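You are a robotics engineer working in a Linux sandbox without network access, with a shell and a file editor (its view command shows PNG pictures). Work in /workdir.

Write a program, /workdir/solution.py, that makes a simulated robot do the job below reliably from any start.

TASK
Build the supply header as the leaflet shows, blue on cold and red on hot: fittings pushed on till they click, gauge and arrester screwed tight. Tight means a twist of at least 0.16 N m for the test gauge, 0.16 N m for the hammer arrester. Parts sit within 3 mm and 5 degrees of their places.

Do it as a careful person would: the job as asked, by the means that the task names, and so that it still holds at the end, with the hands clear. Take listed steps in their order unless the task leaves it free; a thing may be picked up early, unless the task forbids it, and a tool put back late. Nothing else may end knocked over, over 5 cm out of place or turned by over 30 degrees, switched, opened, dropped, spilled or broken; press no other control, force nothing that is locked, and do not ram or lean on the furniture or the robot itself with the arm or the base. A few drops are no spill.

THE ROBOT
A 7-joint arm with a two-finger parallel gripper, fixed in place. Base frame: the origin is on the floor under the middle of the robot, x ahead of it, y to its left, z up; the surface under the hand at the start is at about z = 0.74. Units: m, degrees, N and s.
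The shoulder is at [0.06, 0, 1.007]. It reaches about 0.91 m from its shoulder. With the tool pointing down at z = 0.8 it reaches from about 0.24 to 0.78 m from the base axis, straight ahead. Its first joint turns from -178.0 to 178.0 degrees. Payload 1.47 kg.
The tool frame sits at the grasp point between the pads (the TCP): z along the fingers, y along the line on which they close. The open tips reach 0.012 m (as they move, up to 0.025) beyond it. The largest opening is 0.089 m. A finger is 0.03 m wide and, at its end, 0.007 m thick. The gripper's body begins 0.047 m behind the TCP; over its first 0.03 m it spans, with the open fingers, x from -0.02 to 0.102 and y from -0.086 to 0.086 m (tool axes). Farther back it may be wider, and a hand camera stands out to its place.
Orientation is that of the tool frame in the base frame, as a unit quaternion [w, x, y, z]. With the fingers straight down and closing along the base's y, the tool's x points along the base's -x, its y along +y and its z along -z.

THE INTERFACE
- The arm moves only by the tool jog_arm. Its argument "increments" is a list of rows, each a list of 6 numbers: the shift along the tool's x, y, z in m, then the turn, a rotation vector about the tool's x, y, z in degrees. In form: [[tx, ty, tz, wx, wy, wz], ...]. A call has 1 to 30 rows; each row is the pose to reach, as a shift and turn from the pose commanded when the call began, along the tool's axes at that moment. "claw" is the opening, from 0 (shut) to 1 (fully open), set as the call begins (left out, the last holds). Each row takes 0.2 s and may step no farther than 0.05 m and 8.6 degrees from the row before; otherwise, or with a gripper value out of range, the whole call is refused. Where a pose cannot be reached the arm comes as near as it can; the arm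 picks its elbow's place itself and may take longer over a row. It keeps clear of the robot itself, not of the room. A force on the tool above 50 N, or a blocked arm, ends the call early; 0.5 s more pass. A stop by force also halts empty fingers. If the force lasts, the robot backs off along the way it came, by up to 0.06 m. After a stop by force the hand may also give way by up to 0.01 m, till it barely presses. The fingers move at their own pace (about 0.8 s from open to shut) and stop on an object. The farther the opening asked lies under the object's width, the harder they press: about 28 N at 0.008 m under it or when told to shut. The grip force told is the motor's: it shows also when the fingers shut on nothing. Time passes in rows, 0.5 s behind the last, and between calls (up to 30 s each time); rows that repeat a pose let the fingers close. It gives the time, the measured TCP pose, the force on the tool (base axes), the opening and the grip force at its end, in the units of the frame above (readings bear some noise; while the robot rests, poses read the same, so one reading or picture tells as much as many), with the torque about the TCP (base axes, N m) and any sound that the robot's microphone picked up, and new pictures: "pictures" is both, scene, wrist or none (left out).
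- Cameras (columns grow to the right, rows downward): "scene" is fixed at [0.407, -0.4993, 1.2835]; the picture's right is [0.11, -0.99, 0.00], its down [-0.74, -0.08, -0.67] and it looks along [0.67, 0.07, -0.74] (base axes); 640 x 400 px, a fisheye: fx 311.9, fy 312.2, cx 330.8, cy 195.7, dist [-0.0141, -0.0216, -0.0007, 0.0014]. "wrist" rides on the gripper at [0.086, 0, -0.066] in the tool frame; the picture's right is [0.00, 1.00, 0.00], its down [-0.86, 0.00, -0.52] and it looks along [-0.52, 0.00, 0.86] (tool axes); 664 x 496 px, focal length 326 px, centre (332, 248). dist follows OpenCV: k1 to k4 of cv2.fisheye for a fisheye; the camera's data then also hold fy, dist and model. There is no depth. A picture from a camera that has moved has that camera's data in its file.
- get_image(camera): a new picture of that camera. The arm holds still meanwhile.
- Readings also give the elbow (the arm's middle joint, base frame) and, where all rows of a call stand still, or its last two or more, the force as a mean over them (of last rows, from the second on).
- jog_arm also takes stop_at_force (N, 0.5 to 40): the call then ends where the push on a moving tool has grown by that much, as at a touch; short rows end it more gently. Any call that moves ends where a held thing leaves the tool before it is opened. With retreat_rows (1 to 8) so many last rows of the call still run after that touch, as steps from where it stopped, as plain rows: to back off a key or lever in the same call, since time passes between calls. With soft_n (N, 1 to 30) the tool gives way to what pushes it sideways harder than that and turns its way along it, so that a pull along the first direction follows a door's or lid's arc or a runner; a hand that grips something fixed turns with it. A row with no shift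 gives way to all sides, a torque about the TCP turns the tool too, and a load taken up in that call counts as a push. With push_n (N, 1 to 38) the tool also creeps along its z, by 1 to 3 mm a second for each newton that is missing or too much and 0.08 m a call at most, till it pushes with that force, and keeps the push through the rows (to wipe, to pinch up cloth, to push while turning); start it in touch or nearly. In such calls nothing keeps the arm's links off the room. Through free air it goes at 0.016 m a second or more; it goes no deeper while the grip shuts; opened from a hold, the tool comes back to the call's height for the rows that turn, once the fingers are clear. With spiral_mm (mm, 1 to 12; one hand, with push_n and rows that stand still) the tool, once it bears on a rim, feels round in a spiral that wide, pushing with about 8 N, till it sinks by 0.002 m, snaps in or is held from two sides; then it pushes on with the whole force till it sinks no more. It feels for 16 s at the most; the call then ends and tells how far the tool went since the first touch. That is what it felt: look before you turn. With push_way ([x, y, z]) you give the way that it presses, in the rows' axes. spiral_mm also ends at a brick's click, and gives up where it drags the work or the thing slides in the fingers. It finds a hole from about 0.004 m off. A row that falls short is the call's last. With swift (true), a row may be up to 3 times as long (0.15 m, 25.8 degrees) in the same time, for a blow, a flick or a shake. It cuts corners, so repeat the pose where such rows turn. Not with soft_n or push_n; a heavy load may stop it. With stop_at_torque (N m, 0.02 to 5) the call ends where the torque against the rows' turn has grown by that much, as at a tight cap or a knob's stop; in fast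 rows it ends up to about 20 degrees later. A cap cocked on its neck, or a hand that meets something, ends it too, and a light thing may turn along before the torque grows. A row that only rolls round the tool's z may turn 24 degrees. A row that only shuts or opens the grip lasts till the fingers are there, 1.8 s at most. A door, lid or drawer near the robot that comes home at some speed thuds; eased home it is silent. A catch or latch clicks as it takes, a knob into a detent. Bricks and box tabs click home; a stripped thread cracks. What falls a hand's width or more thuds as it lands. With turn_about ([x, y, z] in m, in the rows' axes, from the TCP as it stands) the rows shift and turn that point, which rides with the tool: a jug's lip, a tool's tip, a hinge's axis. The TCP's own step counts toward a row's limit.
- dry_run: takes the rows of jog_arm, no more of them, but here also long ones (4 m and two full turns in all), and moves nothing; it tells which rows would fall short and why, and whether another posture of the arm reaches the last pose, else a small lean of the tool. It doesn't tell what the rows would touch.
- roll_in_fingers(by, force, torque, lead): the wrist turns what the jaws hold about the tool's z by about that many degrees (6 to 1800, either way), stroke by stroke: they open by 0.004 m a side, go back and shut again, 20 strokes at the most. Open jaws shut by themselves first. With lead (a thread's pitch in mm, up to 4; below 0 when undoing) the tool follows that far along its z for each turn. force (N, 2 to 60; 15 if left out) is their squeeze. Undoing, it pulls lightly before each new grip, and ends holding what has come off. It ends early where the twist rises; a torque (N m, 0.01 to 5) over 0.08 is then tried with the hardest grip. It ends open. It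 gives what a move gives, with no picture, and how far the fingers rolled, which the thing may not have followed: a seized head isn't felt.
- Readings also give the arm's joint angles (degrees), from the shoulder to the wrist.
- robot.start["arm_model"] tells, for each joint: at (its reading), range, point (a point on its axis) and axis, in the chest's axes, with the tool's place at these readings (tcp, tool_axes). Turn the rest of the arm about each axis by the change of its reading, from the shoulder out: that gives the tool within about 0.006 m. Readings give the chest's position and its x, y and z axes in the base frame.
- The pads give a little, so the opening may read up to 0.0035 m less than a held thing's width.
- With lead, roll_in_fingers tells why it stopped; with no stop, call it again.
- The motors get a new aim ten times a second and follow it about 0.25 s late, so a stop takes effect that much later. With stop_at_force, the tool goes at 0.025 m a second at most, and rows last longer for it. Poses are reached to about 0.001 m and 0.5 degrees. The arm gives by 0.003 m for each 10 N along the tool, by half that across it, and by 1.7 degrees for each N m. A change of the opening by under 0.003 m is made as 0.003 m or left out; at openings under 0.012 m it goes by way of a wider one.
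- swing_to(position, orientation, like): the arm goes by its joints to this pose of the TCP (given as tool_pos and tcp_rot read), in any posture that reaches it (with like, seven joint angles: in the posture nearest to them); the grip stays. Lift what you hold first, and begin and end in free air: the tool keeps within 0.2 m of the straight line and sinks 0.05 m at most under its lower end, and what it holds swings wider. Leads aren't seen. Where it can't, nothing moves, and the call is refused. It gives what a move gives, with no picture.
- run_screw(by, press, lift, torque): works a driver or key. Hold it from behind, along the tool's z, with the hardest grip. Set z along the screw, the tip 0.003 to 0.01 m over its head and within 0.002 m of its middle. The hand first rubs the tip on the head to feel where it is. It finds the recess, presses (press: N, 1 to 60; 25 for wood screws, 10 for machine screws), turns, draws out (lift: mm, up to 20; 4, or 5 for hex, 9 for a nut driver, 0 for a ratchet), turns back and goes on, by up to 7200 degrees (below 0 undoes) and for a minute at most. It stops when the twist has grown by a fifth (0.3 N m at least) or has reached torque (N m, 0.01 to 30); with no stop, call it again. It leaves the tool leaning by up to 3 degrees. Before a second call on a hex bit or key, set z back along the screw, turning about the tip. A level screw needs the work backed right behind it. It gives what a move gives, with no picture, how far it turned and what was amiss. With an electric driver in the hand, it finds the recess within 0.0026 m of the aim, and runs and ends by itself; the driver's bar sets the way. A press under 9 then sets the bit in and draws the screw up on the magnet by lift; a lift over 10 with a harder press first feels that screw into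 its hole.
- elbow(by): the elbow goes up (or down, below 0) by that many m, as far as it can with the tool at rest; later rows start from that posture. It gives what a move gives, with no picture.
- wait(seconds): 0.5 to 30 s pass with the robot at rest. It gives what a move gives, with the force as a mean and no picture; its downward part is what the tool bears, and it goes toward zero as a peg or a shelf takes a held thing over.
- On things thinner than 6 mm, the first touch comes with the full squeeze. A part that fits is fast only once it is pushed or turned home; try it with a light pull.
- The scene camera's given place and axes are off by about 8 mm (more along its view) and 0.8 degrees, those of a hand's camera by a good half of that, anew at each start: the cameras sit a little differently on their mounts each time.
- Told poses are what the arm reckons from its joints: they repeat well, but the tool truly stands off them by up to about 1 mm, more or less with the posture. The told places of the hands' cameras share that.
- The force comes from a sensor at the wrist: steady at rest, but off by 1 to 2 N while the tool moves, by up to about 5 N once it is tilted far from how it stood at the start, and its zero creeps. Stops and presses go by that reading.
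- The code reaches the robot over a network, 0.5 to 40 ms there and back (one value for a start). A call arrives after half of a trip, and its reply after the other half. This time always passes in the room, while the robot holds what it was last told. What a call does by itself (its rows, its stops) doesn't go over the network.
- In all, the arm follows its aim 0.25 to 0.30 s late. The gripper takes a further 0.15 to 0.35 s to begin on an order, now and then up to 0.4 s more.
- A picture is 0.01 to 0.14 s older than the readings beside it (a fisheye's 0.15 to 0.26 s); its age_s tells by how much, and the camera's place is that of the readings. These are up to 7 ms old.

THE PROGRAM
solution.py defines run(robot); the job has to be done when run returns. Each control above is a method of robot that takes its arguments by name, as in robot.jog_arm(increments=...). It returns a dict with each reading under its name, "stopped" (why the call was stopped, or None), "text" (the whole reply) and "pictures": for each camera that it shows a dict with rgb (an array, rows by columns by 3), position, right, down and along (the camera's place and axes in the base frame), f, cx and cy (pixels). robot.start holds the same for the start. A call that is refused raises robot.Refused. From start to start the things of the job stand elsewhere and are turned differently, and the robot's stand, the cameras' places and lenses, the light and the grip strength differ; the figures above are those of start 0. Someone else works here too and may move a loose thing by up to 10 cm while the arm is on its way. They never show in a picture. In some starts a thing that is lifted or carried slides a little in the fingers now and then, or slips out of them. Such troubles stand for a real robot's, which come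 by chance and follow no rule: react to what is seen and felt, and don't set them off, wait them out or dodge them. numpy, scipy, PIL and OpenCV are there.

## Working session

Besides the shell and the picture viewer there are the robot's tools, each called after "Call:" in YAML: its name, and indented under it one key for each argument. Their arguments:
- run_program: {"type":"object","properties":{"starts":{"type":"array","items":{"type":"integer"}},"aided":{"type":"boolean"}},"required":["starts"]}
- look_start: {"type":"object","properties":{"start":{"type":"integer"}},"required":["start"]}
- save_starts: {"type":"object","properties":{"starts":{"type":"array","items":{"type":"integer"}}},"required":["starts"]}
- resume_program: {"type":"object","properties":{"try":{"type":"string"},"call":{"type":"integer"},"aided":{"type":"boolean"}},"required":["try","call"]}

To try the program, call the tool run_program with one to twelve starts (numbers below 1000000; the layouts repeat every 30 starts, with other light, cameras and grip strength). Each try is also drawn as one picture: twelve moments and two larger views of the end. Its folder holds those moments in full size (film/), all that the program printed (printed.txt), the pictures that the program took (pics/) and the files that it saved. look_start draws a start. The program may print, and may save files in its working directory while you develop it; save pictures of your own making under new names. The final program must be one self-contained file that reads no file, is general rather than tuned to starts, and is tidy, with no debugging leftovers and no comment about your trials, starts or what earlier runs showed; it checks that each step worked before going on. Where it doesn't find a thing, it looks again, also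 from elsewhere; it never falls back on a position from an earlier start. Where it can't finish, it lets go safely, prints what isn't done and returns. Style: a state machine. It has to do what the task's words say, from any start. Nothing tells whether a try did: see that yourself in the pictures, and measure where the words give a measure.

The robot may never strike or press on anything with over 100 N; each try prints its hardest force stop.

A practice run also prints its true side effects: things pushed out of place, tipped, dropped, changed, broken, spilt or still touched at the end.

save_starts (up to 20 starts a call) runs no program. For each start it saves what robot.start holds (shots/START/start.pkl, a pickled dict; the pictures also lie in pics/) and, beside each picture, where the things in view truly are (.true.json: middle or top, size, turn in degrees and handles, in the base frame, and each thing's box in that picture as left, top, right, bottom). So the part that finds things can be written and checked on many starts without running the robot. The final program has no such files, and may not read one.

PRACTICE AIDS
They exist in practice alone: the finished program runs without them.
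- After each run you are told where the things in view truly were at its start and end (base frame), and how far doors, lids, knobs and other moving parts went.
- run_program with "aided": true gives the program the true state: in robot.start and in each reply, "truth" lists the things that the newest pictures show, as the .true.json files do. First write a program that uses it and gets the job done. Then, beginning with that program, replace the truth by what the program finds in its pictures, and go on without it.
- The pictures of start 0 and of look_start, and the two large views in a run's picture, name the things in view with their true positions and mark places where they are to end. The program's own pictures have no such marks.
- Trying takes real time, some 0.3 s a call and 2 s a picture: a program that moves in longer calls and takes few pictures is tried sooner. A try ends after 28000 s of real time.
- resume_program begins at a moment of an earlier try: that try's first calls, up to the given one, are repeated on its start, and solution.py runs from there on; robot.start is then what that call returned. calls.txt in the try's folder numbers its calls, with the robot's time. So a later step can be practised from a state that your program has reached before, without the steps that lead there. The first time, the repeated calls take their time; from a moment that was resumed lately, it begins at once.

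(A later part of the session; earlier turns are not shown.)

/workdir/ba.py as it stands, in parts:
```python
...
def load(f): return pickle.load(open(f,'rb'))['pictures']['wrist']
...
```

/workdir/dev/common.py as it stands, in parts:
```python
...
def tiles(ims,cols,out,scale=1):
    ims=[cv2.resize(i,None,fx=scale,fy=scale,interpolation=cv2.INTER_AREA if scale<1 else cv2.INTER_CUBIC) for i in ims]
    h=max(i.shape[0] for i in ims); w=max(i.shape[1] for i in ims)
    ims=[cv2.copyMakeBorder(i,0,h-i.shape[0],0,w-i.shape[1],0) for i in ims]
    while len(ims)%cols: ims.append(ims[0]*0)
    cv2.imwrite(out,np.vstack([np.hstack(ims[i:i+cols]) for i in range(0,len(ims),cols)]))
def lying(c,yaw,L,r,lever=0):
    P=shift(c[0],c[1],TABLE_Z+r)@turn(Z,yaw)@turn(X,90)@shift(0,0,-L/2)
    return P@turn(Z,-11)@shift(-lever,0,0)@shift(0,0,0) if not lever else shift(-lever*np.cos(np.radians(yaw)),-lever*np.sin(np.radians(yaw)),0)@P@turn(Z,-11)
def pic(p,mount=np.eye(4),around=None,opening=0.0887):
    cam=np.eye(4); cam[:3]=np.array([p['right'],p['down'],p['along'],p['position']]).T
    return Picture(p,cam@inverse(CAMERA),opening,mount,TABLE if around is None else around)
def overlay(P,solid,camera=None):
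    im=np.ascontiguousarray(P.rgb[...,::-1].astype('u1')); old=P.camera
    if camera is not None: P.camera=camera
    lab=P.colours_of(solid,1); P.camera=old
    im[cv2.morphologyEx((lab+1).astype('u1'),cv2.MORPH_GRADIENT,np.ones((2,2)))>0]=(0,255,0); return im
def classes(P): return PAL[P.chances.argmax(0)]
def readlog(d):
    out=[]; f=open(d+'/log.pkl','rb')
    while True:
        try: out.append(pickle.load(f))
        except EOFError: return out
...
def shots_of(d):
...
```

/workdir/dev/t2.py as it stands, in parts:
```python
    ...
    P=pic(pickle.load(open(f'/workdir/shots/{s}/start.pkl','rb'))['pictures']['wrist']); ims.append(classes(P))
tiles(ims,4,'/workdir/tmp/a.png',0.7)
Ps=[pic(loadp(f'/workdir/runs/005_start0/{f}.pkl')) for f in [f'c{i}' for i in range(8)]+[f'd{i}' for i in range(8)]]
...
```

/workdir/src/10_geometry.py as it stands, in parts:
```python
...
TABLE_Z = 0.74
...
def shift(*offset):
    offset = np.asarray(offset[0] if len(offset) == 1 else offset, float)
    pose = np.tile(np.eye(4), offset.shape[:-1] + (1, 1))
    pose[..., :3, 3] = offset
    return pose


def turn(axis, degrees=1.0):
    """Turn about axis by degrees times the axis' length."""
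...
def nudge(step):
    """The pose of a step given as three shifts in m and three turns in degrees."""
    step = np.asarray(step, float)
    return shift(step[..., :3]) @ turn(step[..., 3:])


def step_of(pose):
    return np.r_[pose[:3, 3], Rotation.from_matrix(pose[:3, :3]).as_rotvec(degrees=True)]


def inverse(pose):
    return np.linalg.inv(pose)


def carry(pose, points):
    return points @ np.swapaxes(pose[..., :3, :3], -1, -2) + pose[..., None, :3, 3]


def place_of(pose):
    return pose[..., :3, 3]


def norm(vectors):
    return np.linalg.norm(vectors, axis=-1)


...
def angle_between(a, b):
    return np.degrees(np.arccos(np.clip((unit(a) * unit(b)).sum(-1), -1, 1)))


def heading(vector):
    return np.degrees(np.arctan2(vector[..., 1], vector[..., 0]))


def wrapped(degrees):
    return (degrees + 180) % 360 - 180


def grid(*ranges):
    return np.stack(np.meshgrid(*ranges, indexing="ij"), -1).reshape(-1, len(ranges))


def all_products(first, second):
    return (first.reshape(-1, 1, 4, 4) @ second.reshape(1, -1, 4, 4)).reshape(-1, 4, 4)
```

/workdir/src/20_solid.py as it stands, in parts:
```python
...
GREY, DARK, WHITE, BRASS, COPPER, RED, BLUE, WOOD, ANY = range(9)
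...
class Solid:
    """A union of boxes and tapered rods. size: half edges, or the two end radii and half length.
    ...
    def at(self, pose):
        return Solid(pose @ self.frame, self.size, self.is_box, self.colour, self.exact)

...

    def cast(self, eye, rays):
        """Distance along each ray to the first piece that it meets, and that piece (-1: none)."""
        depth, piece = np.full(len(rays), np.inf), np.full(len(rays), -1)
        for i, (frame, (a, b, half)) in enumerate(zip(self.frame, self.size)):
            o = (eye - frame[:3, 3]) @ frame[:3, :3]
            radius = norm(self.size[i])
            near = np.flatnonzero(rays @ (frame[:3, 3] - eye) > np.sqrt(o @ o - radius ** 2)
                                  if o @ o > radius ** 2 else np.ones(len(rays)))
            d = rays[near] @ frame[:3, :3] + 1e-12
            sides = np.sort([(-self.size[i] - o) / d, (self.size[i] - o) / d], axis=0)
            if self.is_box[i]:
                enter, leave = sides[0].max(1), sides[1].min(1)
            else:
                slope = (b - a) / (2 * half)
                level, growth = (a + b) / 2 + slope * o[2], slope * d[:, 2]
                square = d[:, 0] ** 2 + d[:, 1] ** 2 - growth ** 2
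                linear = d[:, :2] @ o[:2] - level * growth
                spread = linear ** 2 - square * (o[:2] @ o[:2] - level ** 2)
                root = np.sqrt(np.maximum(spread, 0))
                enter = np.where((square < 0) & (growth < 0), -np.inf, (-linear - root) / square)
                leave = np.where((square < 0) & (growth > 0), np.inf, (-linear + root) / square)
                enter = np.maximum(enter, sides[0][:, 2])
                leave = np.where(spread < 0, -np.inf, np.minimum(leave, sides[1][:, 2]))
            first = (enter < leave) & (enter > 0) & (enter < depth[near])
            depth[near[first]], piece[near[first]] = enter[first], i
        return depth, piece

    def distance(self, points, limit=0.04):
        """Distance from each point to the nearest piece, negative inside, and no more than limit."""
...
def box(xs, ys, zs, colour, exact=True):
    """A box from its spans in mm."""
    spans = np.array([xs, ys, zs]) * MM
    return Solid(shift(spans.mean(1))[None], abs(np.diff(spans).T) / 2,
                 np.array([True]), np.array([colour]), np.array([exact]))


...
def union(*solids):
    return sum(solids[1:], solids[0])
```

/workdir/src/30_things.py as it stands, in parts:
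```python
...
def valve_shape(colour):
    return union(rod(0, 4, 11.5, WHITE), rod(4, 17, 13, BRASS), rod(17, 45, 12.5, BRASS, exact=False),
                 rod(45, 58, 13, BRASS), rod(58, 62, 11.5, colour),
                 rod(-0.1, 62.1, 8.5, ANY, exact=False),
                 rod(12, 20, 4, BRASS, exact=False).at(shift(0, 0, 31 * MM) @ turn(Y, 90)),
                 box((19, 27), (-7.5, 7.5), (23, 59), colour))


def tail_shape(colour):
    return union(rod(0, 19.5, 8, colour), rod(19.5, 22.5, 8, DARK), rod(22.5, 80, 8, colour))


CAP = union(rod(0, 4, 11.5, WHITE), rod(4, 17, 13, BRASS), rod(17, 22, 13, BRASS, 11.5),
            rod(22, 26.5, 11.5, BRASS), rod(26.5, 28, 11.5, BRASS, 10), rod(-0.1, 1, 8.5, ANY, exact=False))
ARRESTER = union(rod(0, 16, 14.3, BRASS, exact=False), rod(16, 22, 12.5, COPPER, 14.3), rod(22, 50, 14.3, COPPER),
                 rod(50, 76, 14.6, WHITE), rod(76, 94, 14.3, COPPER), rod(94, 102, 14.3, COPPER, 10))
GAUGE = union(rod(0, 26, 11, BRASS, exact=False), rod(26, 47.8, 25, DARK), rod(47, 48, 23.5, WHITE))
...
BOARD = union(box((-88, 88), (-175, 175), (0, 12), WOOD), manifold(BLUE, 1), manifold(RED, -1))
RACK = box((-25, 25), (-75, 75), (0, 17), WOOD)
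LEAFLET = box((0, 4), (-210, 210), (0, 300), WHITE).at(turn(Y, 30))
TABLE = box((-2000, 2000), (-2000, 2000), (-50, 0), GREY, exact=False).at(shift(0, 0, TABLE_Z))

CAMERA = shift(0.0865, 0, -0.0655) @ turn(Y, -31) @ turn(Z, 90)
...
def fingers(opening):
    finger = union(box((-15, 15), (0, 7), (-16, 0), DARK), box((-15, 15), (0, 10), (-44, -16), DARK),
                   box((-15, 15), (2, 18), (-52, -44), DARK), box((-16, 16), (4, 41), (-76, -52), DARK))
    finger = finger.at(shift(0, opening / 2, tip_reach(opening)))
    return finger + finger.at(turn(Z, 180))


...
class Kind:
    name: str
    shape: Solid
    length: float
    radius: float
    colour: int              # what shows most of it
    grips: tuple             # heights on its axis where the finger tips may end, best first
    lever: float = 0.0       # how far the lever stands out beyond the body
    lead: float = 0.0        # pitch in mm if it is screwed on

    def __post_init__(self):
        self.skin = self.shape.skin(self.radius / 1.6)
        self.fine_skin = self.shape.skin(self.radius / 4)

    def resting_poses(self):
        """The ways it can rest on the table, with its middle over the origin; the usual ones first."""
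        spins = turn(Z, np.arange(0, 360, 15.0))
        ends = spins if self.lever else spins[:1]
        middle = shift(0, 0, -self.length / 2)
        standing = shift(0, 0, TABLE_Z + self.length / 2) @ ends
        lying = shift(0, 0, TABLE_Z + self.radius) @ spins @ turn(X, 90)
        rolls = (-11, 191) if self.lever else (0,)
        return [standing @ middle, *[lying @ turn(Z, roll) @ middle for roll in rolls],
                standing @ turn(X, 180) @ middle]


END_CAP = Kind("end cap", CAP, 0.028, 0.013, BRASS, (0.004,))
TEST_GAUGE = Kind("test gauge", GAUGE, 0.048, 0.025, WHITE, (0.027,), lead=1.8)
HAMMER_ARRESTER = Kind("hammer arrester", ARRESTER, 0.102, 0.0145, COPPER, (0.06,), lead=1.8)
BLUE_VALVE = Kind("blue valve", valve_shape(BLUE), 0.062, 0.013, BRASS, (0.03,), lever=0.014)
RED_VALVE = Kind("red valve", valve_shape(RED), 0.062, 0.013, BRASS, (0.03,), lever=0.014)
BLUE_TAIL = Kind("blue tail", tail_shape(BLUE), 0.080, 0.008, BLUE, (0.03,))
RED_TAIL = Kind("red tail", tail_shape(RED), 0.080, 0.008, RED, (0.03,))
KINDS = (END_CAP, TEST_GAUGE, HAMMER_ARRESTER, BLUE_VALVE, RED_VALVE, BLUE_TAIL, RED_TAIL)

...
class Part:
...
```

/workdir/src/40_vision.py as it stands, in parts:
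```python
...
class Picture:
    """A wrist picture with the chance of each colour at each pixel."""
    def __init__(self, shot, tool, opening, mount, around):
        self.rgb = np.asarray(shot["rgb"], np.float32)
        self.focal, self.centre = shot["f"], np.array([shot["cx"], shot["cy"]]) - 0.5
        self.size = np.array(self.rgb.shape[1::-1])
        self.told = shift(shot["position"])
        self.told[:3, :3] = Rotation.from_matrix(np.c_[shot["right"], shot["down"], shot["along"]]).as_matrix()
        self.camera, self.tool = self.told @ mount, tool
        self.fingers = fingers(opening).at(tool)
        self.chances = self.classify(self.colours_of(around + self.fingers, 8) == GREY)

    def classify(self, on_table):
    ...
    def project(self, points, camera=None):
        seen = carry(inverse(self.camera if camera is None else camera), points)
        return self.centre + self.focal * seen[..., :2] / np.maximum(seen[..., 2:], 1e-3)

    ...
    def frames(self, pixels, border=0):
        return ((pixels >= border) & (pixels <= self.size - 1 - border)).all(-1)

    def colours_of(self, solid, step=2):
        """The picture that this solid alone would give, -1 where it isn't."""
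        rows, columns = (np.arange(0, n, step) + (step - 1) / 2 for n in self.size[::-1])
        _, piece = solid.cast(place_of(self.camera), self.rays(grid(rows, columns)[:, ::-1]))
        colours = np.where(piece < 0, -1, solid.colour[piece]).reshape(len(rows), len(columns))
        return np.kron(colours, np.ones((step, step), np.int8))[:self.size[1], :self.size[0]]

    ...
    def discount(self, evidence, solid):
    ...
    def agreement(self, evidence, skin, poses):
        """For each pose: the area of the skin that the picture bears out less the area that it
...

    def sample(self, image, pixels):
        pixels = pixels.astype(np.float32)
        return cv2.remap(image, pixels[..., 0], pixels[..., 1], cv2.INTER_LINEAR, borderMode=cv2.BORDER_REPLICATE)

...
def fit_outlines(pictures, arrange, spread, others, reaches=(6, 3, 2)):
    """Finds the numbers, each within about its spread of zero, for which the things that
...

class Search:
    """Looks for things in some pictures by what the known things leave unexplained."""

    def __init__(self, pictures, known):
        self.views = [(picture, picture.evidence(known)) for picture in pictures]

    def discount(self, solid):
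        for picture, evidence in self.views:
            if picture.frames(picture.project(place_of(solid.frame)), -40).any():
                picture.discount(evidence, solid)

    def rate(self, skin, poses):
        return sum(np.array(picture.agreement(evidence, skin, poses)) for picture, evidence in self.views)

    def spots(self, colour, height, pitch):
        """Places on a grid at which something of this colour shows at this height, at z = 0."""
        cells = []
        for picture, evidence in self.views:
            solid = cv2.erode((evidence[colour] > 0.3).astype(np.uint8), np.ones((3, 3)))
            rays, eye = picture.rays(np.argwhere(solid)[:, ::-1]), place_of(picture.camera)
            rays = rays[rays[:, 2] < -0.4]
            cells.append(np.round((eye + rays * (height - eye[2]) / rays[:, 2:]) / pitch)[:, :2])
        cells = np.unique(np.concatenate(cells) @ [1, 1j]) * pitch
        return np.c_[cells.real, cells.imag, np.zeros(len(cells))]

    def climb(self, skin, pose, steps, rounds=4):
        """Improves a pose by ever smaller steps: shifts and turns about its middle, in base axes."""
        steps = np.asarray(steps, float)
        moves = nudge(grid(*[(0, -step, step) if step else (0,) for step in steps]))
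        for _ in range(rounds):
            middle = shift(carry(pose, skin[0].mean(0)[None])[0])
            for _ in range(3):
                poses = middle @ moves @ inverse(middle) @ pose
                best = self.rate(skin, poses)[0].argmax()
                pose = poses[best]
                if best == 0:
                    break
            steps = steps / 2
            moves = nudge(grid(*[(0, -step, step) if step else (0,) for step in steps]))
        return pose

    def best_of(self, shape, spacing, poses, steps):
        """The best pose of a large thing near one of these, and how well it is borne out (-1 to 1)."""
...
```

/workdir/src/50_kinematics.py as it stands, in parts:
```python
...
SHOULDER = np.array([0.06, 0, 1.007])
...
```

```bash
cd /workdir; cat >> dev/common.py <<'E'
def survey_dir(n): return f'/workdir/runs/{12+n//10:03d}_start{n}'
NAMES={'brass end cap':END_CAP,'test gauge':TEST_GAUGE,'hammer arrester':HAMMER_ARRESTER,'blue shut-off valve':BLUE_VALVE,'red shut-off valve':RED_VALVE,'blue pipe tail':BLUE_TAIL,'red pipe tail':RED_TAIL}
def true_part(t):
    k=NAMES[t['name']]; c=t['centre']
    if t['tilt']>60: return Part(k,lying(c,t['yaw'],k.length,k.radius,k.lever/2))
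    return Part(k,shift(c)@turn(Z,t['yaw'])@shift(-k.lever/2,0,-k.length/2))
def true_layout(n):
    things={}
    for name,args,r in readlog(survey_dir(n)):
        for t in r.get('truth') or []: things[(t['name'],tuple(t['centre']))]=t
    parts=[true_part(t) for t in things.values() if t['name'] in NAMES]
    tails=[np.mean([p.middle for p in parts if p.kind is k],0) for k in (BLUE_TAIL,RED_TAIL)]
    board=shift(np.mean(tails,0)*[1,1,0]+[0,0,TABLE_Z])@turn(Z,round(heading(tails[0]-tails[1]))-90)@shift(-0.09,0,0)
    return board,parts,[t for t in things.values() if t['name'] not in NAMES]
E
python - <<'E'
import sys; sys.path.insert(0,'/workdir/dev')
from common import *
ims=[]; names=set()
for n in range(30):
    board,parts,oth=true_layout(n); names|={t['name'] for t in oth}
    if len(parts)!=16: print(n,len(parts))
    g=grid(np.arange(0.5,-0.45,-0.004),np.arange(0.75,-0.75,-0.004)); pts=carry(board,np.c_[g,np.zeros(len(g))])
    best=np.full(len(g),9.0); img=np.zeros((len(g),3),'u1')
    for p,T,o,_ in shots_of(survey_dir(n))[:6]:
        cam=np.eye(4); cam[:3]=np.array([p['right'],p['down'],p['along'],p['position']]).T
        s=carry(inverse(cam),pts); u=(s[:,:2]/s[:,2:]*p['f']+[332,248]).round().astype(int)
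        ok=(u>=0).all(1)&(u<[664,496]).all(1); d=abs(u[:,0]-332)/300+5*((u[:,1]>300)&(abs(u[:,0]-332)>100))
        ok&=d<best; img[ok]=p['rgb'][u[ok,1],u[ok,0],::-1]; best[ok]=d[ok]
    im=img.reshape(-1,375,3).copy(); cv2.putText(im,str(n),(3,14),0,0.5,(0,255,255),1); ims.append(im)
print(names)
tiles(ims,5,'/workdir/tmp/a.png',0.85)
E
```

```text
{'leaflet', 'filler plate'}
```

View /workdir/tmp/a.png

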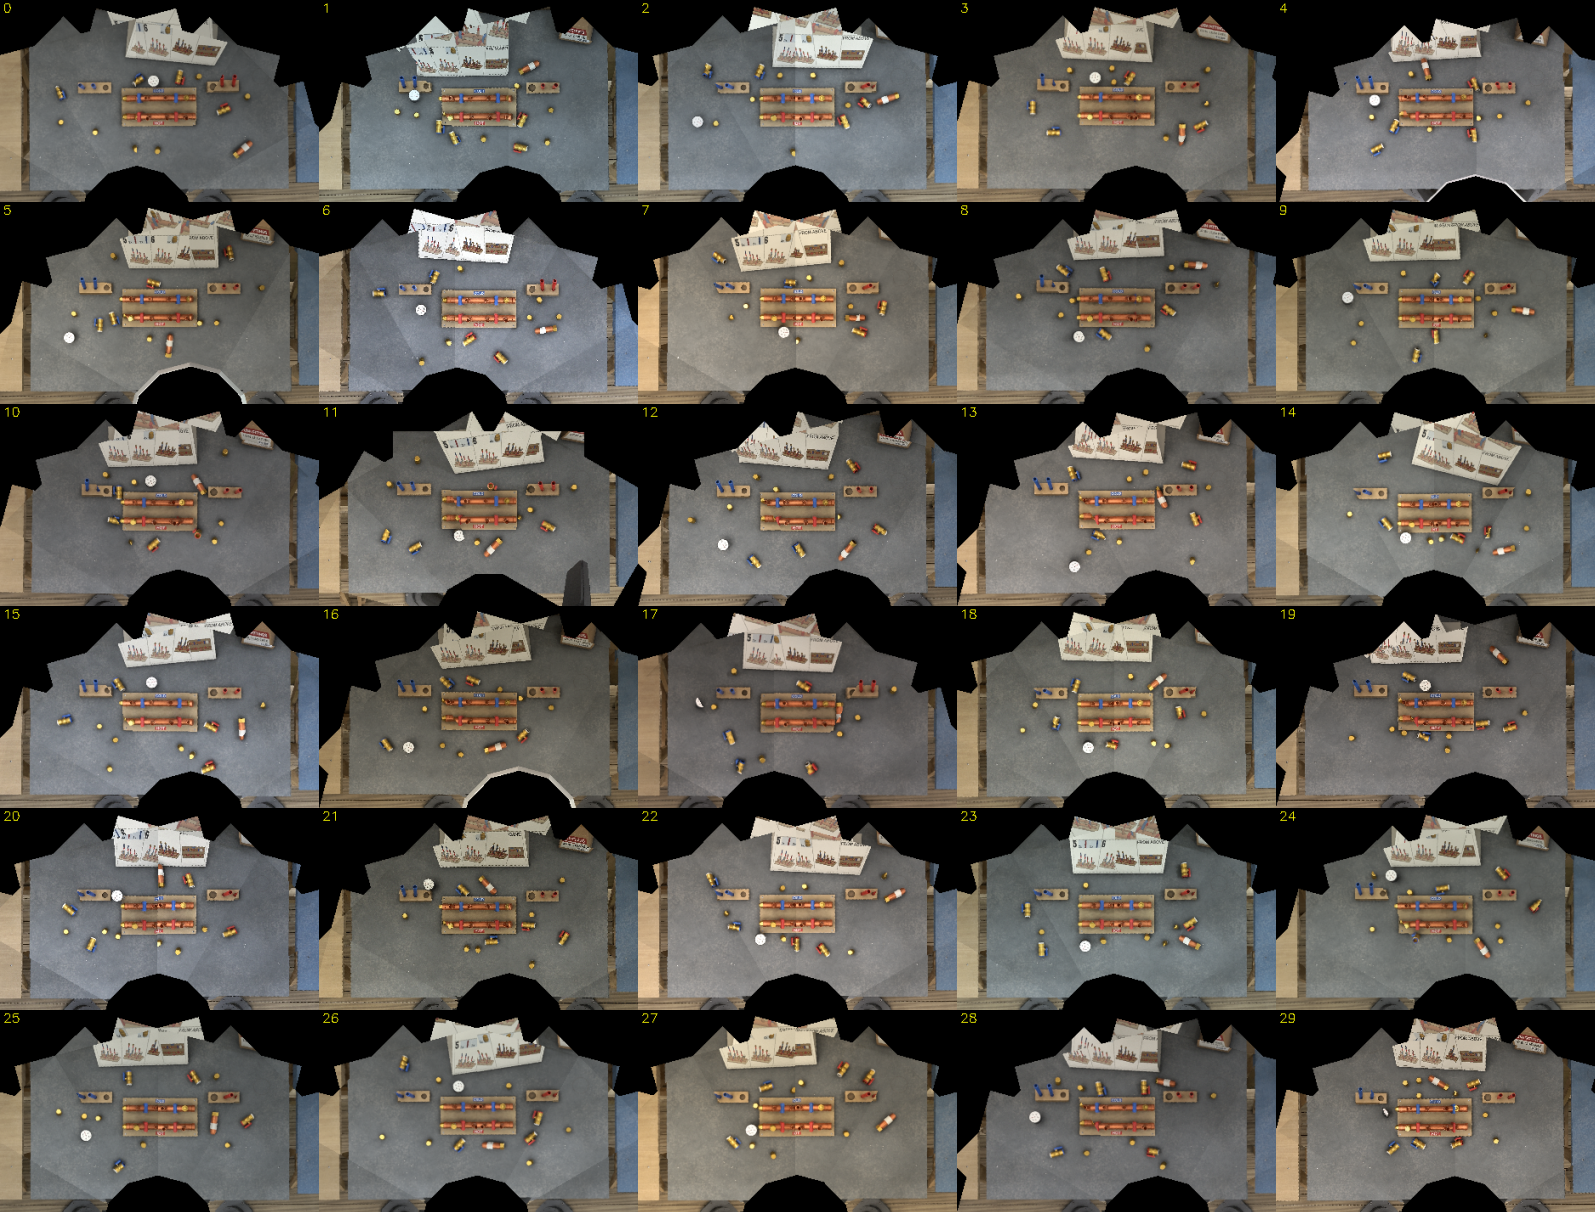

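```bash
cd /workdir
cat > dev/t3.py <<'E'
from common import *
N=[int(a) for a in sys.argv[1:]] or range(30)
ims=[]
for n in N:
    board,parts,oth=true_layout(n); sh=shots_of(survey_dir(n))
    t0=time.time()
    res=[]
    for i in range(6):
        P=Picture(*sh[i][:3],np.eye(4),TABLE); s=Search([P],TABLE)
        spots=s.spots(COPPER,TABLE_Z+0.04,0.02); spots=spots[(norm(spots)<0.9)&(norm(spots)>0.3)]
        poses=all_products(shift(spots+TABLE_Z*Z),turn(Z,np.arange(0,360,15.0))@shift(0.04,0,0))
        B,q=s.best_of(BOARD,0.008,poses,[0.01,0.01,0,0,0,5])
        e=step_of(inverse(board)@B)
        res.append(f'{q:5.2f} {norm(e[:2])*1000:4.0f} {e[5]:4.0f} |')
    print(n,*res,round(time.time()-t0,1))
E
cd dev; python t3.py 0 1 4 6 11 14 22
```

```text
0  0.05  103   38 |  0.23    5    1 |  0.41    5    1 |  0.38    6    1 |  0.03   27  -28 | -1.00  620    0 | 2.5
1 -0.74 1028  -45 |  0.03   16   49 |  0.31   10    1 |  0.41    5    1 |  0.28    4    1 |  0.03   90  -33 | 2.9
4 -0.89 1044 -143 |  0.02   75   61 |  0.35    8    1 |  0.39    6    1 |  0.30    6    1 | -1.00  687    0 | 1.8
6  0.02   52   36 |  0.28   10   -1 |  0.35    1    0 |  0.23    3    0 |  0.22    6    1 | -1.00  620    0 | 1.7
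11  0.27    2   -0 |  0.39    3   -0 |  0.29    8    1 |  0.20   15    2 | -1.00  617   45 | -1.00  617   45 | 1.9
14 -0.93  306  162 |  0.29   15    1 |  0.38   13    0 |  0.39   11    0 |  0.37   10   -0 | -1.00  610    0 | 1.8
22 -1.00  610    0 |  0.32    3   -0 |  0.42    4    0 |  0.39    6    0 |  0.22    8    1 | -1.00  610    0 | 1.9
```

```bash
cd /workdir; python - <<'E'
f='src/30_things.py'; s=open(f).read()
s=s.replace('''TABLE = box((-2000, 2000), (-2000, 2000), (-50, 0), GREY, exact=False).at(shift(0, 0, TABLE_Z))
''','''TABLE = box((-3000, 3000), (-3000, 3000), (-50, 0), GREY, exact=False).at(shift(0, 0, TABLE_Z))
WORKTOP = union(box((-370, 420), (-595, 595), (-50, 0), GREY, exact=False),
                box((-3000, 3000), (-3000, 3000), (-50, -1), ANY, exact=False),
                box((440, 500), (-1500, 1500), (0, 700), ANY, exact=False))
''')
s=s.replace('''    grips: tuple             # heights on its axis where the finger tips may end, best first
''','''    span: tuple              # the stretch of its axis that the fingers can hold
''')
s=s.replace('''        return [standing @ middle, *[lying @ turn(Z, roll) @ middle for roll in rolls],
                standing @ turn(X, 180) @ middle]
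''','''        return [standing @ middle, *[lying @ turn(Z, roll) @ middle for roll in rolls],
                standing @ turn(X, 180) @ middle, *[shift(0, 0, RACK_FLOOR) @ standing @ middle][:self.racked]]
''')
s=s.replace('''    lead: float = 0.0        # pitch in mm if it is screwed on
''','''    lead: float = 0.0        # pitch in mm if it is screwed on
    racked: bool = False     # whether it comes standing in a rack
''')
a=s.index('END_CAP = Kind'); b=s.index('KINDS = (')
s=s[:a]+'''END_CAP = Kind("end cap", CAP, 0.028, 0.013, BRASS, (0.004, 0.018))
TEST_GAUGE = Kind("test gauge", GAUGE, 0.048, 0.025, WHITE, (0.026, 0.048), lead=1.8)
HAMMER_ARRESTER = Kind("hammer arrester", ARRESTER, 0.102, 0.0145, COPPER, (0.020, 0.094), lead=1.8)
BLUE_VALVE = Kind("blue valve", valve_shape(BLUE), 0.062, 0.013, BRASS, (0.023, 0.058), lever=0.014)
RED_VALVE = Kind("red valve", valve_shape(RED), 0.062, 0.013, BRASS, (0.023, 0.058), lever=0.014)
BLUE_TAIL = Kind("blue tail", tail_shape(BLUE), 0.080, 0.008, BLUE, (0.024, 0.080), racked=True)
RED_TAIL = Kind("red tail", tail_shape(RED), 0.080, 0.008, RED, (0.024, 0.080), racked=True)
'''+s[b:]
s=s.replace('''RACK = box((-25, 25), (-75, 75), (0, 17), WOOD)
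''','''RACK = box((-25, 25), (-75, 75), (0, 17), WOOD)
RACK_FLOOR = 0.005
''')
open(f,'w').write(s)
f='src/20_solid.py'; s=open(f).read()
s=s.replace('''    def cast(self''','''    def painted(self, colour):
        return Solid(self.frame, self.size, self.is_box, np.full_like(self.colour, colour), self.exact)

    def cast(self''')
open(f,'w').write(s)
E
cat > src/45_scene.py <<'E'
# ---------------------------------------------------------------- what is known of the table

def flat(numbers):
    """A step on the table: two shifts and a turn."""
    return nudge([numbers[0], numbers[1], 0, 0, 0, numbers[2]])


def fit_on_table(pictures, shape, pose, others, reaches):
    """Slides and turns a thing till its outline fits. Gives its pose and the share that is matched."""
    middle = shift(place_of(shape.at(pose).frame).mean(0))

    def moved(numbers):
        return middle @ flat(numbers) @ inverse(middle) @ pose

    numbers, (match,) = fit_outlines(pictures, lambda numbers, i: (pictures[i].camera, [(shape, moved(numbers))]),
                                     [0.01, 0.01, 5], others, reaches)
    return moved(numbers), match


class Scene:
    """The board, what stands round it, the loose parts and the mounted ones."""

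    def __init__(self):
        self.mount = np.eye(4)       # how the camera sits off its told place
        self.board = None
        self.table = TABLE
        self.props = []              # leaflet and racks
        self.loose, self.mounted = [], []

    def fixtures(self):
        return union(self.table, *([] if self.board is None else [BOARD.at(self.board)]), *self.props,
                     *[part.solid for part in self.mounted])

    def solid(self, without=None):
        return union(self.fixtures(), *[part.solid for part in self.loose if part is not without])

    def on_worktop(self, places):
        x, y, _ = carry(inverse(self.board), places).T
        return (x > -0.36) & (x < 0.33) & (abs(y) < 0.585) & (norm((places - SHOULDER)[:, :2]) < 0.91)

    def find_board(self, picture):
        search = Search([picture], TABLE)
        spots = search.spots(COPPER, TABLE_Z + 0.04, 0.02)
        spots = spots[abs(norm(spots) - 0.6) < 0.3] + TABLE_Z * Z
        poses = all_products(shift(spots), turn(Z, np.arange(0, 360, 15.0)) @ shift(0.04, 0, 0))
        pose, rating = search.best_of(BOARD, 0.008, poses, [0.01, 0.01, 0, 0, 0, 5])
        if rating > 0.18:
            pose, match = fit_on_table([picture], BOARD, pose, TABLE, (12, 8, 4, 2))
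            if match > 0.3:
                self.board, self.table = pose, WORKTOP.at(pose)
        return self.board is not None

    def calibrate(self, pictures):
        """Finds the board's pose and the camera's mount together, from views of it from all sides."""
        def arrange(numbers, i):
            camera = pictures[i].told @ self.mount @ nudge(numbers[:6]) @ nudge(numbers[9 + 6 * i:15 + 6 * i])
            return camera, [(BOARD, self.board @ flat(numbers[6:9]))]

        spread = [0.004] * 3 + [0.6] * 3 + [0.008, 0.008, 2] + ([0.0004] * 3 + [0.04] * 3) * len(pictures)
        numbers, (match,) = fit_outlines(pictures, arrange, spread, TABLE, (14, 8, 4, 2, 2))
        if match > 0.6:
            self.mount, self.board = self.mount @ nudge(numbers[:6]), self.board @ flat(numbers[6:9])
            self.table = WORKTOP.at(self.board)
        return match > 0.6

    def find_props(self, pictures):
        """Finds the leaflet behind the board, and the two racks."""
        self.props = []
        search = Search(pictures, self.fixtures())
        steps = grid(np.arange(0.12, 0.34, 0.02), np.arange(-0.3, 0.3, 0.03), [0], [0], [0], np.arange(-32, 33, 8))
        pose, rating = search.best_of(LEAFLET, 0.012, self.board @ nudge(steps), [0.01, 0.015, 0, 0, 0, 4])
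        if rating < 0.15:
            return False
        self.props.append(LEAFLET.at(fit_on_table(pictures, LEAFLET, pose, TABLE, (12, 6, 3))[0]).painted(ANY))
        search.discount(self.props[0])
        for _ in range(2):
            spots = search.spots(WOOD, TABLE_Z + 0.017, 0.015)
            spots = spots[self.on_worktop(spots)] + TABLE_Z * Z
            poses = all_products(shift(spots), turn(Z, np.arange(0, 180, 15.0)))
            pose, rating = search.best_of(RACK, 0.008, poses, [0.008, 0.008, 0, 0, 0, 5])
            if rating < 0.15:
                return False
            self.props.append(RACK.at(fit_on_table(pictures, RACK, pose, TABLE, (6, 3))[0]))
            search.discount(self.props[-1])
        return True

    def update(self, pictures, anew=None, held=()):
        """Brings the loose parts up to date. The part anew is found afresh, wherever it seems to be."""
        search = Search(pictures, union(self.fixtures(), *[part.solid for part in held]))
        bare = {part: search.bareness(part) for part in self.loose if part is not anew}
        self.loose = [part for part in bare if bare[part] < 0.3]
        for part in self.loose:
            search.discount(part.solid)
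        taken = self.solid()

        def free(places):
            return self.on_worktop(places) & (taken.distance(places + (TABLE_Z + 0.025) * Z) > 0.004)

        found = search.parts(KINDS, free)
        self.loose += found + [part for part in bare if 0.3 <= bare[part] < 0.7 and not any(
            norm(part.middle - other.middle) < part.kind.length for other in found)]
        return found
E
python - <<'E'
f='/workdir/src/40_vision.py'; s=open(f).read()
s=s.replace('''    def spots(self''','''    def bareness(self, part):
        """The share of a part's place at which the pictures show nothing but the table."""
        places, normals, colours = part.kind.fine_skin
        score, say = self.rate((places, normals, np.full_like(colours, GREY)), part.pose[None])[:, 0]
        return (score + say) / 2 / max(say, 0.8 * part.kind.length * part.kind.radius)

    def spots(self''')
open(f,'w').write(s)
E
cat > dev/t4.py <<'E'
from common import *
N=[int(a) for a in sys.argv[1:]] or range(30)
def cmp(parts,found):
    out=[]; used=set(); worst=[0,0]
    for p in parts:
        f=min(found,key=lambda f:norm(f.middle-p.middle)) if found else None
        d=norm(f.middle-p.middle) if f else 9
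        if d>0.02: out.append(f'MISS {p.kind.name} {p.middle.round(2)}'); continue
        used.add(f); a=angle_between(f.pose[:3,2],p.pose[:3,2]); l=angle_between(f.pose[:3,0],p.pose[:3,0]) if p.kind.lever else 0
        if f.kind is not p.kind or a>12 or l>15 or d>0.006: out.append(f'BAD {p.kind.name} {p.middle.round(2)} as {f.kind.name} d{d*1000:.0f} a{a:.0f} l{l:.0f}')
        else: worst=np.maximum(worst,[d*1000,max(a,l)])
    out+=[f'EXTRA {f.kind.name} {f.middle.round(2)} t{f.tilt:.0f} {np.round(f.score,2)}' for f in found if f not in used]
    return np.round(worst,1),np.round(np.min([f.score for f in used],0),2),out
if __name__=='__main__':
  for n in N:
    board,parts,oth=true_layout(n); sh=shots_of(survey_dir(n)); sc=Scene(); T=[time.time()]
    mk=lambda i:Picture(*sh[i][:3],sc.mount,sc.fixtures())
    for i in (2,3,1,4,0,5):
        if sc.find_board(mk(i)): break
    e0=step_of(inverse(board)@sc.board); T.append(time.time())
    ok=sc.calibrate([mk(i) for i in range(6,10)]); e=step_of(inverse(board)@sc.board); T.append(time.time())
    az=heading(place_of(board)-SHOULDER); Ps=[mk(i) for i in range(10) if i>5 or abs(-75+30*i-az)<62]
    ok2=sc.find_props(Ps); T.append(time.time())
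    racks=[(step_of(inverse(board)@r.frame[0])[[0,1,5]]*[1000,1000,1]).round() for r in sc.props[1:]]
    lf=[t for t in oth if t['name']=='leaflet']
    L=sc.props[0].frame[0] if sc.props else np.eye(4); le=(np.round((place_of(L)-lf[0]['centre'])[:2]*1000),round(wrapped(heading(L[:3,1])-180-lf[0]['yaw']))) if lf else ''
    found=sc.update(Ps); T.append(time.time())
    print(n,ok,ok2,(e[[0,1,5]]*[1000,1000,1]).round(1),*racks,*le,np.diff(T).round(1),*cmp(parts,found),flush=True)
    pickle.dump((sc.mount,sc.board,[vars(p) for p in sc.props]),open(f'/workdir/tmp/scene{n}.pkl','wb'))
E
cd dev; python t4.py 0 4 11 14
```

```text
0 True True [-0.6  0.6  0.3] [  90. -299. -180.] [ 88. 301.   0.] [ 0.6  1.3  4.4 12.4] [3.7 1. ] [0.44 0.9 ] ['MISS end cap [0.5  0.19 0.75]', 'MISS red tail [ 0.7  -0.41  0.78]']
4 True True [ 0.9 -0.5 -0.1] [ 92. 300.  -0.] [  92. -301. -180.] [ 0.5  1.2  3.9 12.5] [3.  2.5] [0.49 1.36] ['MISS blue tail [0.75 0.49 0.78]', 'MISS red tail [ 0.75 -0.16  0.78]', 'MISS red tail [ 0.75 -0.11  0.78]']
11 True True [0.7 1.6 0.5] [  89.  303. -180.] [  93. -298. -180.] [-9. 14.] 1 [ 0.5  1.5  4.5 13.3] [5. 2.] [0.41 0.9 ] ['MISS blue tail [ 0.77 -0.22  0.78]', 'MISS end cap [ 0.86 -0.16  0.75]', 'MISS test gauge [ 0.49 -0.21  0.76]', 'BAD red valve [ 0.52 -0.47  0.77] as red valve d12 a0 l92']
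14 True True [-0.7  0.3 -0.2] [ 89. 300.  -0.] [  88. -300.    0.] [0.4 0.9 3.1 9.6] [2.9 2. ] [0.44 0.55] ['MISS blue tail [0.7  0.29 0.78]', 'MISS end cap [0.49 0.02 0.75]', 'MISS red tail [ 0.7  -0.31  0.78]']
```

```bash
cd /workdir; cat >> dev/common.py <<'E'
def load_scene(n):
    sc=Scene(); sc.mount,sc.board,pr=pickle.load(open(f'/workdir/tmp/scene{n}.pkl','rb')); sc.props=[Solid(**p) for p in pr]; sc.table=WORKTOP.at(sc.board); return sc
E
cat > dev/t5.py <<'E'
from common import *
n=int(sys.argv[1]); board,parts,oth=true_layout(n); sh=shots_of(survey_dir(n)); sc=load_scene(n)
az=heading(place_of(board)-SHOULDER); Ps=[Picture(*sh[i][:3],sc.mount,sc.fixtures()) for i in range(10) if i>5 or abs(-75+30*i-az)<62]
s=Search(Ps,sc.fixtures()); ims=[]
for spec in sys.argv[2:]:
    c=np.array(eval(spec)); p=min(parts,key=lambda p:norm(p.middle[:2]-c)); A=2*p.kind.length*p.kind.radius
    print(p.kind.name,[tuple((np.array(P.agreement(e,p.kind.fine_skin,p.pose[None]))[:,0]/A).round(2).tolist()) for P,e in s.views])
    for P,e in s.views:
        u=P.project(p.middle[None])[0]
        if P.frames(u,-10):
            crop=lambda im:cv2.getRectSubPix(im,(64,64),tuple(map(float,u)))
            ims.append(np.vstack([crop(overlay(P,p.solid)),crop(classes(P))]))
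tiles(ims,10,'/workdir/tmp/a.png',2.3)
E
cd dev; python t5.py 11 0.77,-0.22 0.86,-0.16 0.49,-0.21 0.52,-0.47; cp ../tmp/a.png ../tmp/b.png;  python t5.py 4 0.75,0.49 0.75,-0.16 0.75,-0.11
```

```text
blue tail [(0.0, 0.0), (0.22, 0.74), (0.19, 0.45), (-0.07, 0.34), (-0.09, 0.11), (0.0, 0.0), (0.26, 0.86), (0.25, 0.91)]
end cap [(0.0, 0.0), (0.0, 0.0), (0.37, 0.67), (0.3, 0.76), (0.0, 0.0), (0.0, 0.0), (-0.28, 0.79), (-0.68, 0.81)]
test gauge [(-0.47, 0.6), (-0.23, 0.81), (0.53, 0.78), (-0.32, 0.65), (0.56, 0.63), (0.46, 0.77), (0.46, 0.77), (0.6, 0.85)]
red valve [(-0.63, 0.89), (-0.31, 0.37), (-0.23, 0.96), (0.0, 0.0), (0.04, 0.78), (-0.16, 0.79), (-0.37, 0.43), (0.03, 0.86)]
blue tail [(0.0, 0.0), (0.32, 0.73), (0.27, 0.63), (0.0, 0.0), (0.1, 0.49), (0.0, 0.0), (0.42, 0.85), (0.35, 0.89)]
red tail [(0.18, 0.35), (0.36, 0.71), (0.0, 0.0), (0.0, 0.0), (-0.83, 0.83), (-0.01, 0.01), (0.0, 0.0), (0.0, 0.0)]
red tail [(0.18, 0.37), (0.33, 0.65), (0.0, 0.0), (0.0, 0.0), (-0.37, 0.84), (-0.0, 0.0), (0.0, 0.0), (0.0, 0.0)]
```

View /workdir/tmp/b.png

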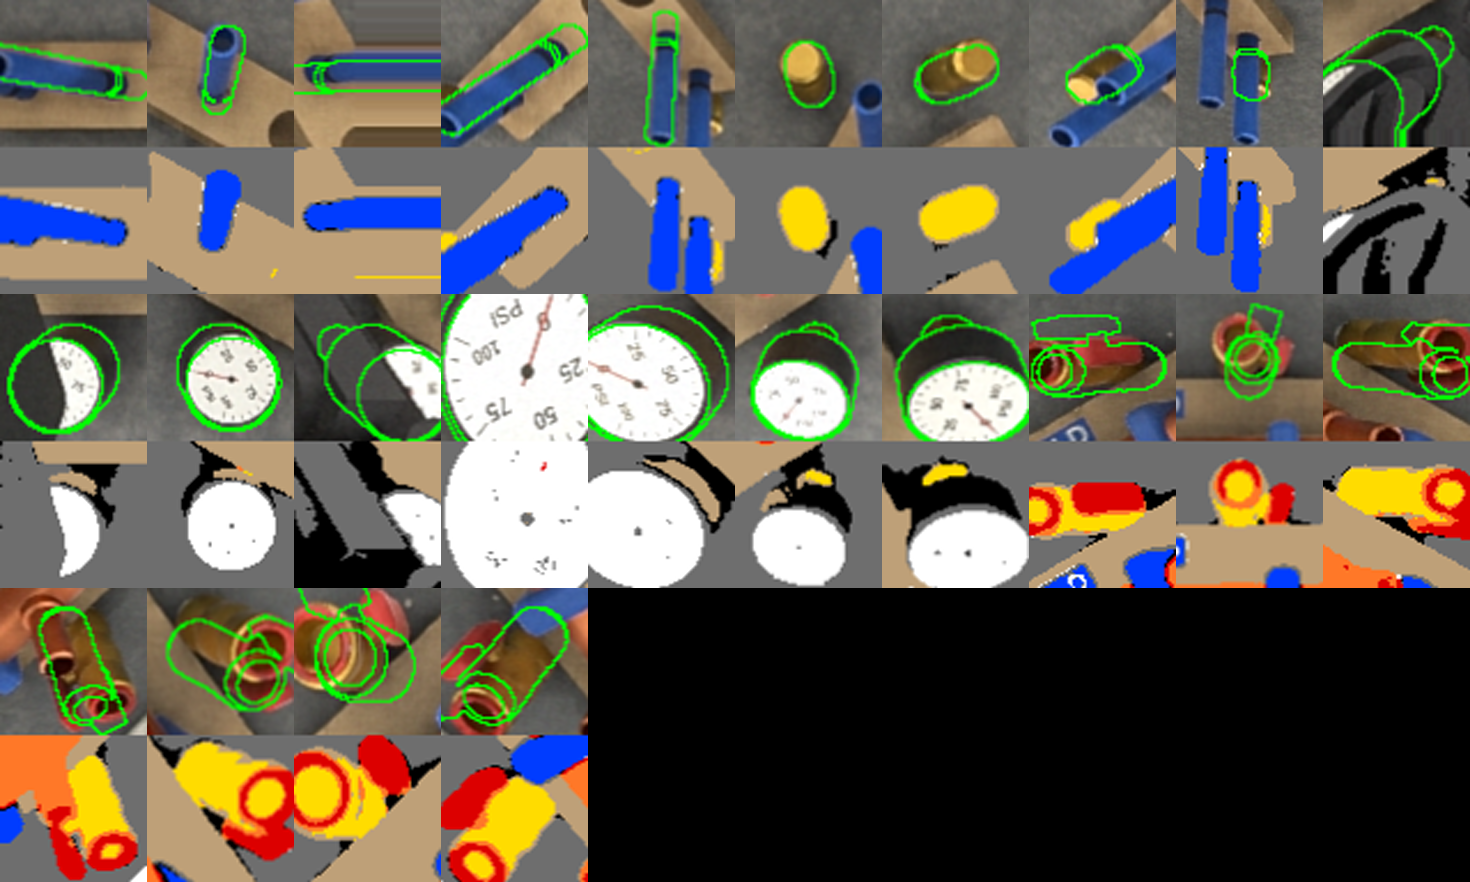

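```bash
cd /workdir; python - <<'E'
f='src/40_vision.py'; s=open(f).read()
s=s.replace('''        self.chances = self.classify(self.colours_of(around + self.fingers, 8) == GREY)
''','''        self.chances = self.classify(self.render(around + self.fingers, 8)[0] == GREY)
        self.colours = self.chances.argmax(0)
''')
a=s.index('    def colours_of'); b=s.index('    def sample(')
s=s[:a]+'''    def render(self, solid, step=2):
        """The colour (-1: none) and distance that this solid alone would give each pixel."""
        if step not in self.fans:
            rows, columns = (np.arange(0, n, step) + (step - 1) / 2 for n in self.size[::-1])
            self.fans[step] = self.rays(grid(rows, columns)[:, ::-1]).reshape(len(rows), len(columns), 3)
        depth, piece = solid.cast(place_of(self.camera), self.fans[step].reshape(-1, 3))
        return [cv2.resize(image.astype(np.float32).reshape(self.fans[step].shape[:2]), tuple(self.size),
                           interpolation=cv2.INTER_NEAREST)
                for image in (np.where(piece < 0, -1, solid.colour[piece]), np.minimum(depth, 9))]

'''+s[b:]
s=s.replace('''        self.fingers = fingers(opening).at(tool)
''','''        self.fingers, self.fans = fingers(opening).at(tool).painted(ANY), {}
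''')
s=s.replace('''class Search:''','''class Evidence:
    """How much each pixel of a picture speaks for (to 1) or against (to -1) a new thing of each
    colour. Pixels that the known things account for say nothing."""

    def __init__(self, picture, known):
        self.picture, self.depth = picture, np.full(picture.colours.shape, 9, np.float32)
        against = picture.chances * np.array([1, 0.6, 0.5, 0.5, 0.5, 0.5, 0.5, 1], np.float32)[:, None, None]
        self.support = np.concatenate([picture.chances + against - against.sum(0), 0 * against[:1]])
        self.discount(known + picture.fingers)

    def discount(self, solid):
        expected, depth = self.picture.render(solid)
        self.depth = np.minimum(self.depth, depth)
        for colour in {*solid.colour} - {GREY}:
            near = cv2.dilate((expected == colour).astype(np.uint8), np.ones((7, 7))) > 0
            rows, columns = np.nonzero(near if colour == ANY else near & (self.picture.colours == colour))
            self.support[WOOD if colour == WOOD else slice(None), rows, columns] = 0

    def rate(self, skin, poses):
        """For each pose: the area of the skin that the picture bears out less the area that it
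        belies, and the area on which the picture has a say."""
        picture, (places, normals, colours) = self.picture, skin
        score, say = np.zeros((2, len(poses)))
        middles = carry(poses, places.mean(0)[None])[:, 0]
        framed = np.flatnonzero(picture.frames(picture.project(middles), -2000 * np.ptp(places, axis=0).max()))
        for some in np.array_split(framed, 1 + len(framed) * len(places) // 50000) if len(framed) else ():
            seen = (inverse(picture.camera) @ poses[some]).astype(np.float32)
            x, y, z = np.moveaxis(seen[:, :3] @ np.c_[places, np.ones(len(places))].T.astype(np.float32), 1, 0)
            eyes, far = -np.einsum("nij,ni->nj", seen[:, :3, :3], seen[:, :3, 3]), np.sqrt(x * x + y * y + z * z)
            area = np.maximum(eyes @ normals.T - (places * normals).sum(1), 0) / far
            scale = picture.focal / np.maximum(z, 1e-3)
            u, v = ((a * scale + centre + 0.5).astype(int) for a, centre in zip((x, y), picture.centre))
            inside = (u > 0) & (u < picture.size[0]) & (v > 0) & (v < picture.size[1])
            pixel = (v * picture.size[0] + u) * inside
            shown = inside & (far < self.depth.take(pixel) + 0.004)
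            value = area * shown * self.support.take(pixel + colours * self.depth.size)
            score[some], say[some] = value.sum(1), abs(value).sum(1)
        return np.array([score, say])

    def spots(self, colour, height):
        """Where the rays through the pixels of this colour pass this height."""
        thick = cv2.erode((self.support[colour] > 0.3).astype(np.uint8), np.ones((3, 3)))
        rays = self.picture.rays(2 * np.argwhere(thick[::2, ::2])[:, ::-1])
        rays, eye = rays[rays[:, 2] < -0.4], place_of(self.picture.camera)
        return eye + rays * (height - eye[2]) / rays[:, 2:]


class Search:''')
a=s.index('        self.views = [(picture'); b=s.index('    def bareness')
s=s[:a]+'''        self.views = [Evidence(picture, known) for picture in pictures]

    def discount(self, solid):
        for view in self.views:
            view.discount(solid)

    def rate(self, skin, poses):
        return sum(view.rate(skin, poses) for view in self.views)

'''+s[b:]
a=s.index('        cells = []'); b=s.index('    def climb')
s=s[:a]+'''        places = np.concatenate([view.spots(colour, height) for view in self.views])
        cells = np.unique(np.round(places / pitch) @ [1, 1j, 0]) * pitch
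        return np.c_[cells.real, cells.imag, np.zeros(len(cells))]

'''+s[b:]
open(f,'w').write(s)
f='dev/common.py'; s=open(f).read()
s=s.replace("lab=P.colours_of(solid,1); P.camera=old","P.fans={}; lab=P.render(solid,1)[0]; P.camera=old; P.fans={}")
s=s.replace("shift(c)@turn(Z,t['yaw'])@","shift(c)@turn(Z,t['yaw']+90)@")
open(f,'w').write(s)
f='dev/t5.py'; s=open(f).read()
s=s.replace("np.array(P.agreement(e,p.kind.fine_skin,p.pose[None]))","e.rate(p.kind.fine_skin,p.pose[None])").replace("for P,e in s.views","for P,e in zip(Ps,s.views)")
open(f,'w').write(s)
E
cd dev; python t4.py 0 4 11 14; python -m cProfile -s tottime t4.py 4 | head -22 | cut -c1-150
```

```text
0 True True [-0.6  0.6  0.3] [  90. -299. -180.] [ 88. 301.   0.] [ 0.6  1.4  4.5 12. ] [5.1 1.5] [0.49 1.01] []
4 True True [ 0.9 -0.5 -0.1] [ 92. 300.  -0.] [  92. -301.    0.] [ 0.5  1.4  4.5 13.2] [3.4 2.5] [0.51 0.73] []
11 True True [0.7 1.6 0.5] [  89.  303. -180.] [  93. -298. -180.] [-9. 14.] 1 [ 0.4  1.1  3.6 10.7] [4.9 2. ] [0.46 0.97] ['BAD red valve [ 0.52 -0.48  0.77] as red valve d16 a0 l179']
14 True True [-0.7  0.3 -0.2] [  88. -300.    0.] [ 89. 300.  -0.] [ 0.4  1.3  4.4 10.1] [5.1 2.5] [0.52 0.57] []
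4 True True [ 0.9 -0.5 -0.1] [ 92. 300.  -0.] [  92. -301.    0.] [ 0.7  1.9  4.6 13.8] [3.4 2.5] [0.51 0.73] []
         3445335 function calls (3429099 primitive calls) in 22.403 seconds

   Ordered by: internal time

   ncalls  tottime  percall  cumtime  percall filename:lineno(function)
     8094    6.662    0.001   12.584    0.002 solution.py:512(rate)
   110610    2.648    0.000    2.648    0.000 {method 'reduce' of 'numpy.ufunc' objects}
     3606    1.265    0.000    1.265    0.000 {method 'sort' of 'numpy.ndarray' objects}
      262    1.042    0.004    3.216    0.012 solution.py:110(cast)
    30102    1.042    0.000    1.392    0.000 solution.py:525(<genexpr>)
    20081    0.922    0.000    0.922    0.000 {method 'take' of 'numpy.ndarray' objects}
       13    0.642    0.049    1.806    0.139 solution.py:374(classify)
    15501    0.525    0.000    0.525    0.000 {method 'nonzero' of 'numpy.ndarray' objects}
    64517    0.465    0.000    0.465    0.000 {method 'astype' of 'numpy.ndarray' objects}
    14710    0.426    0.000    0.548    0.000 _index_tricks_impl.py:344(__getitem__)
    21340    0.354    0.000    0.422    0.000 solution.py:47(carry)
      169    0.326    0.002    3.464    0.020 solution.py:504(discount)
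    21449    0.301    0.000    0.618    0.000 _linalg.py:557(inv)
       17    0.259    0.015    2.833    0.167 solution.py:498(__init__)
       11    0.173    0.016    0.173    0.016 {imdecode}
    99194    0.161    0.000    0.161    0.000 {built-in method numpy.array}
```

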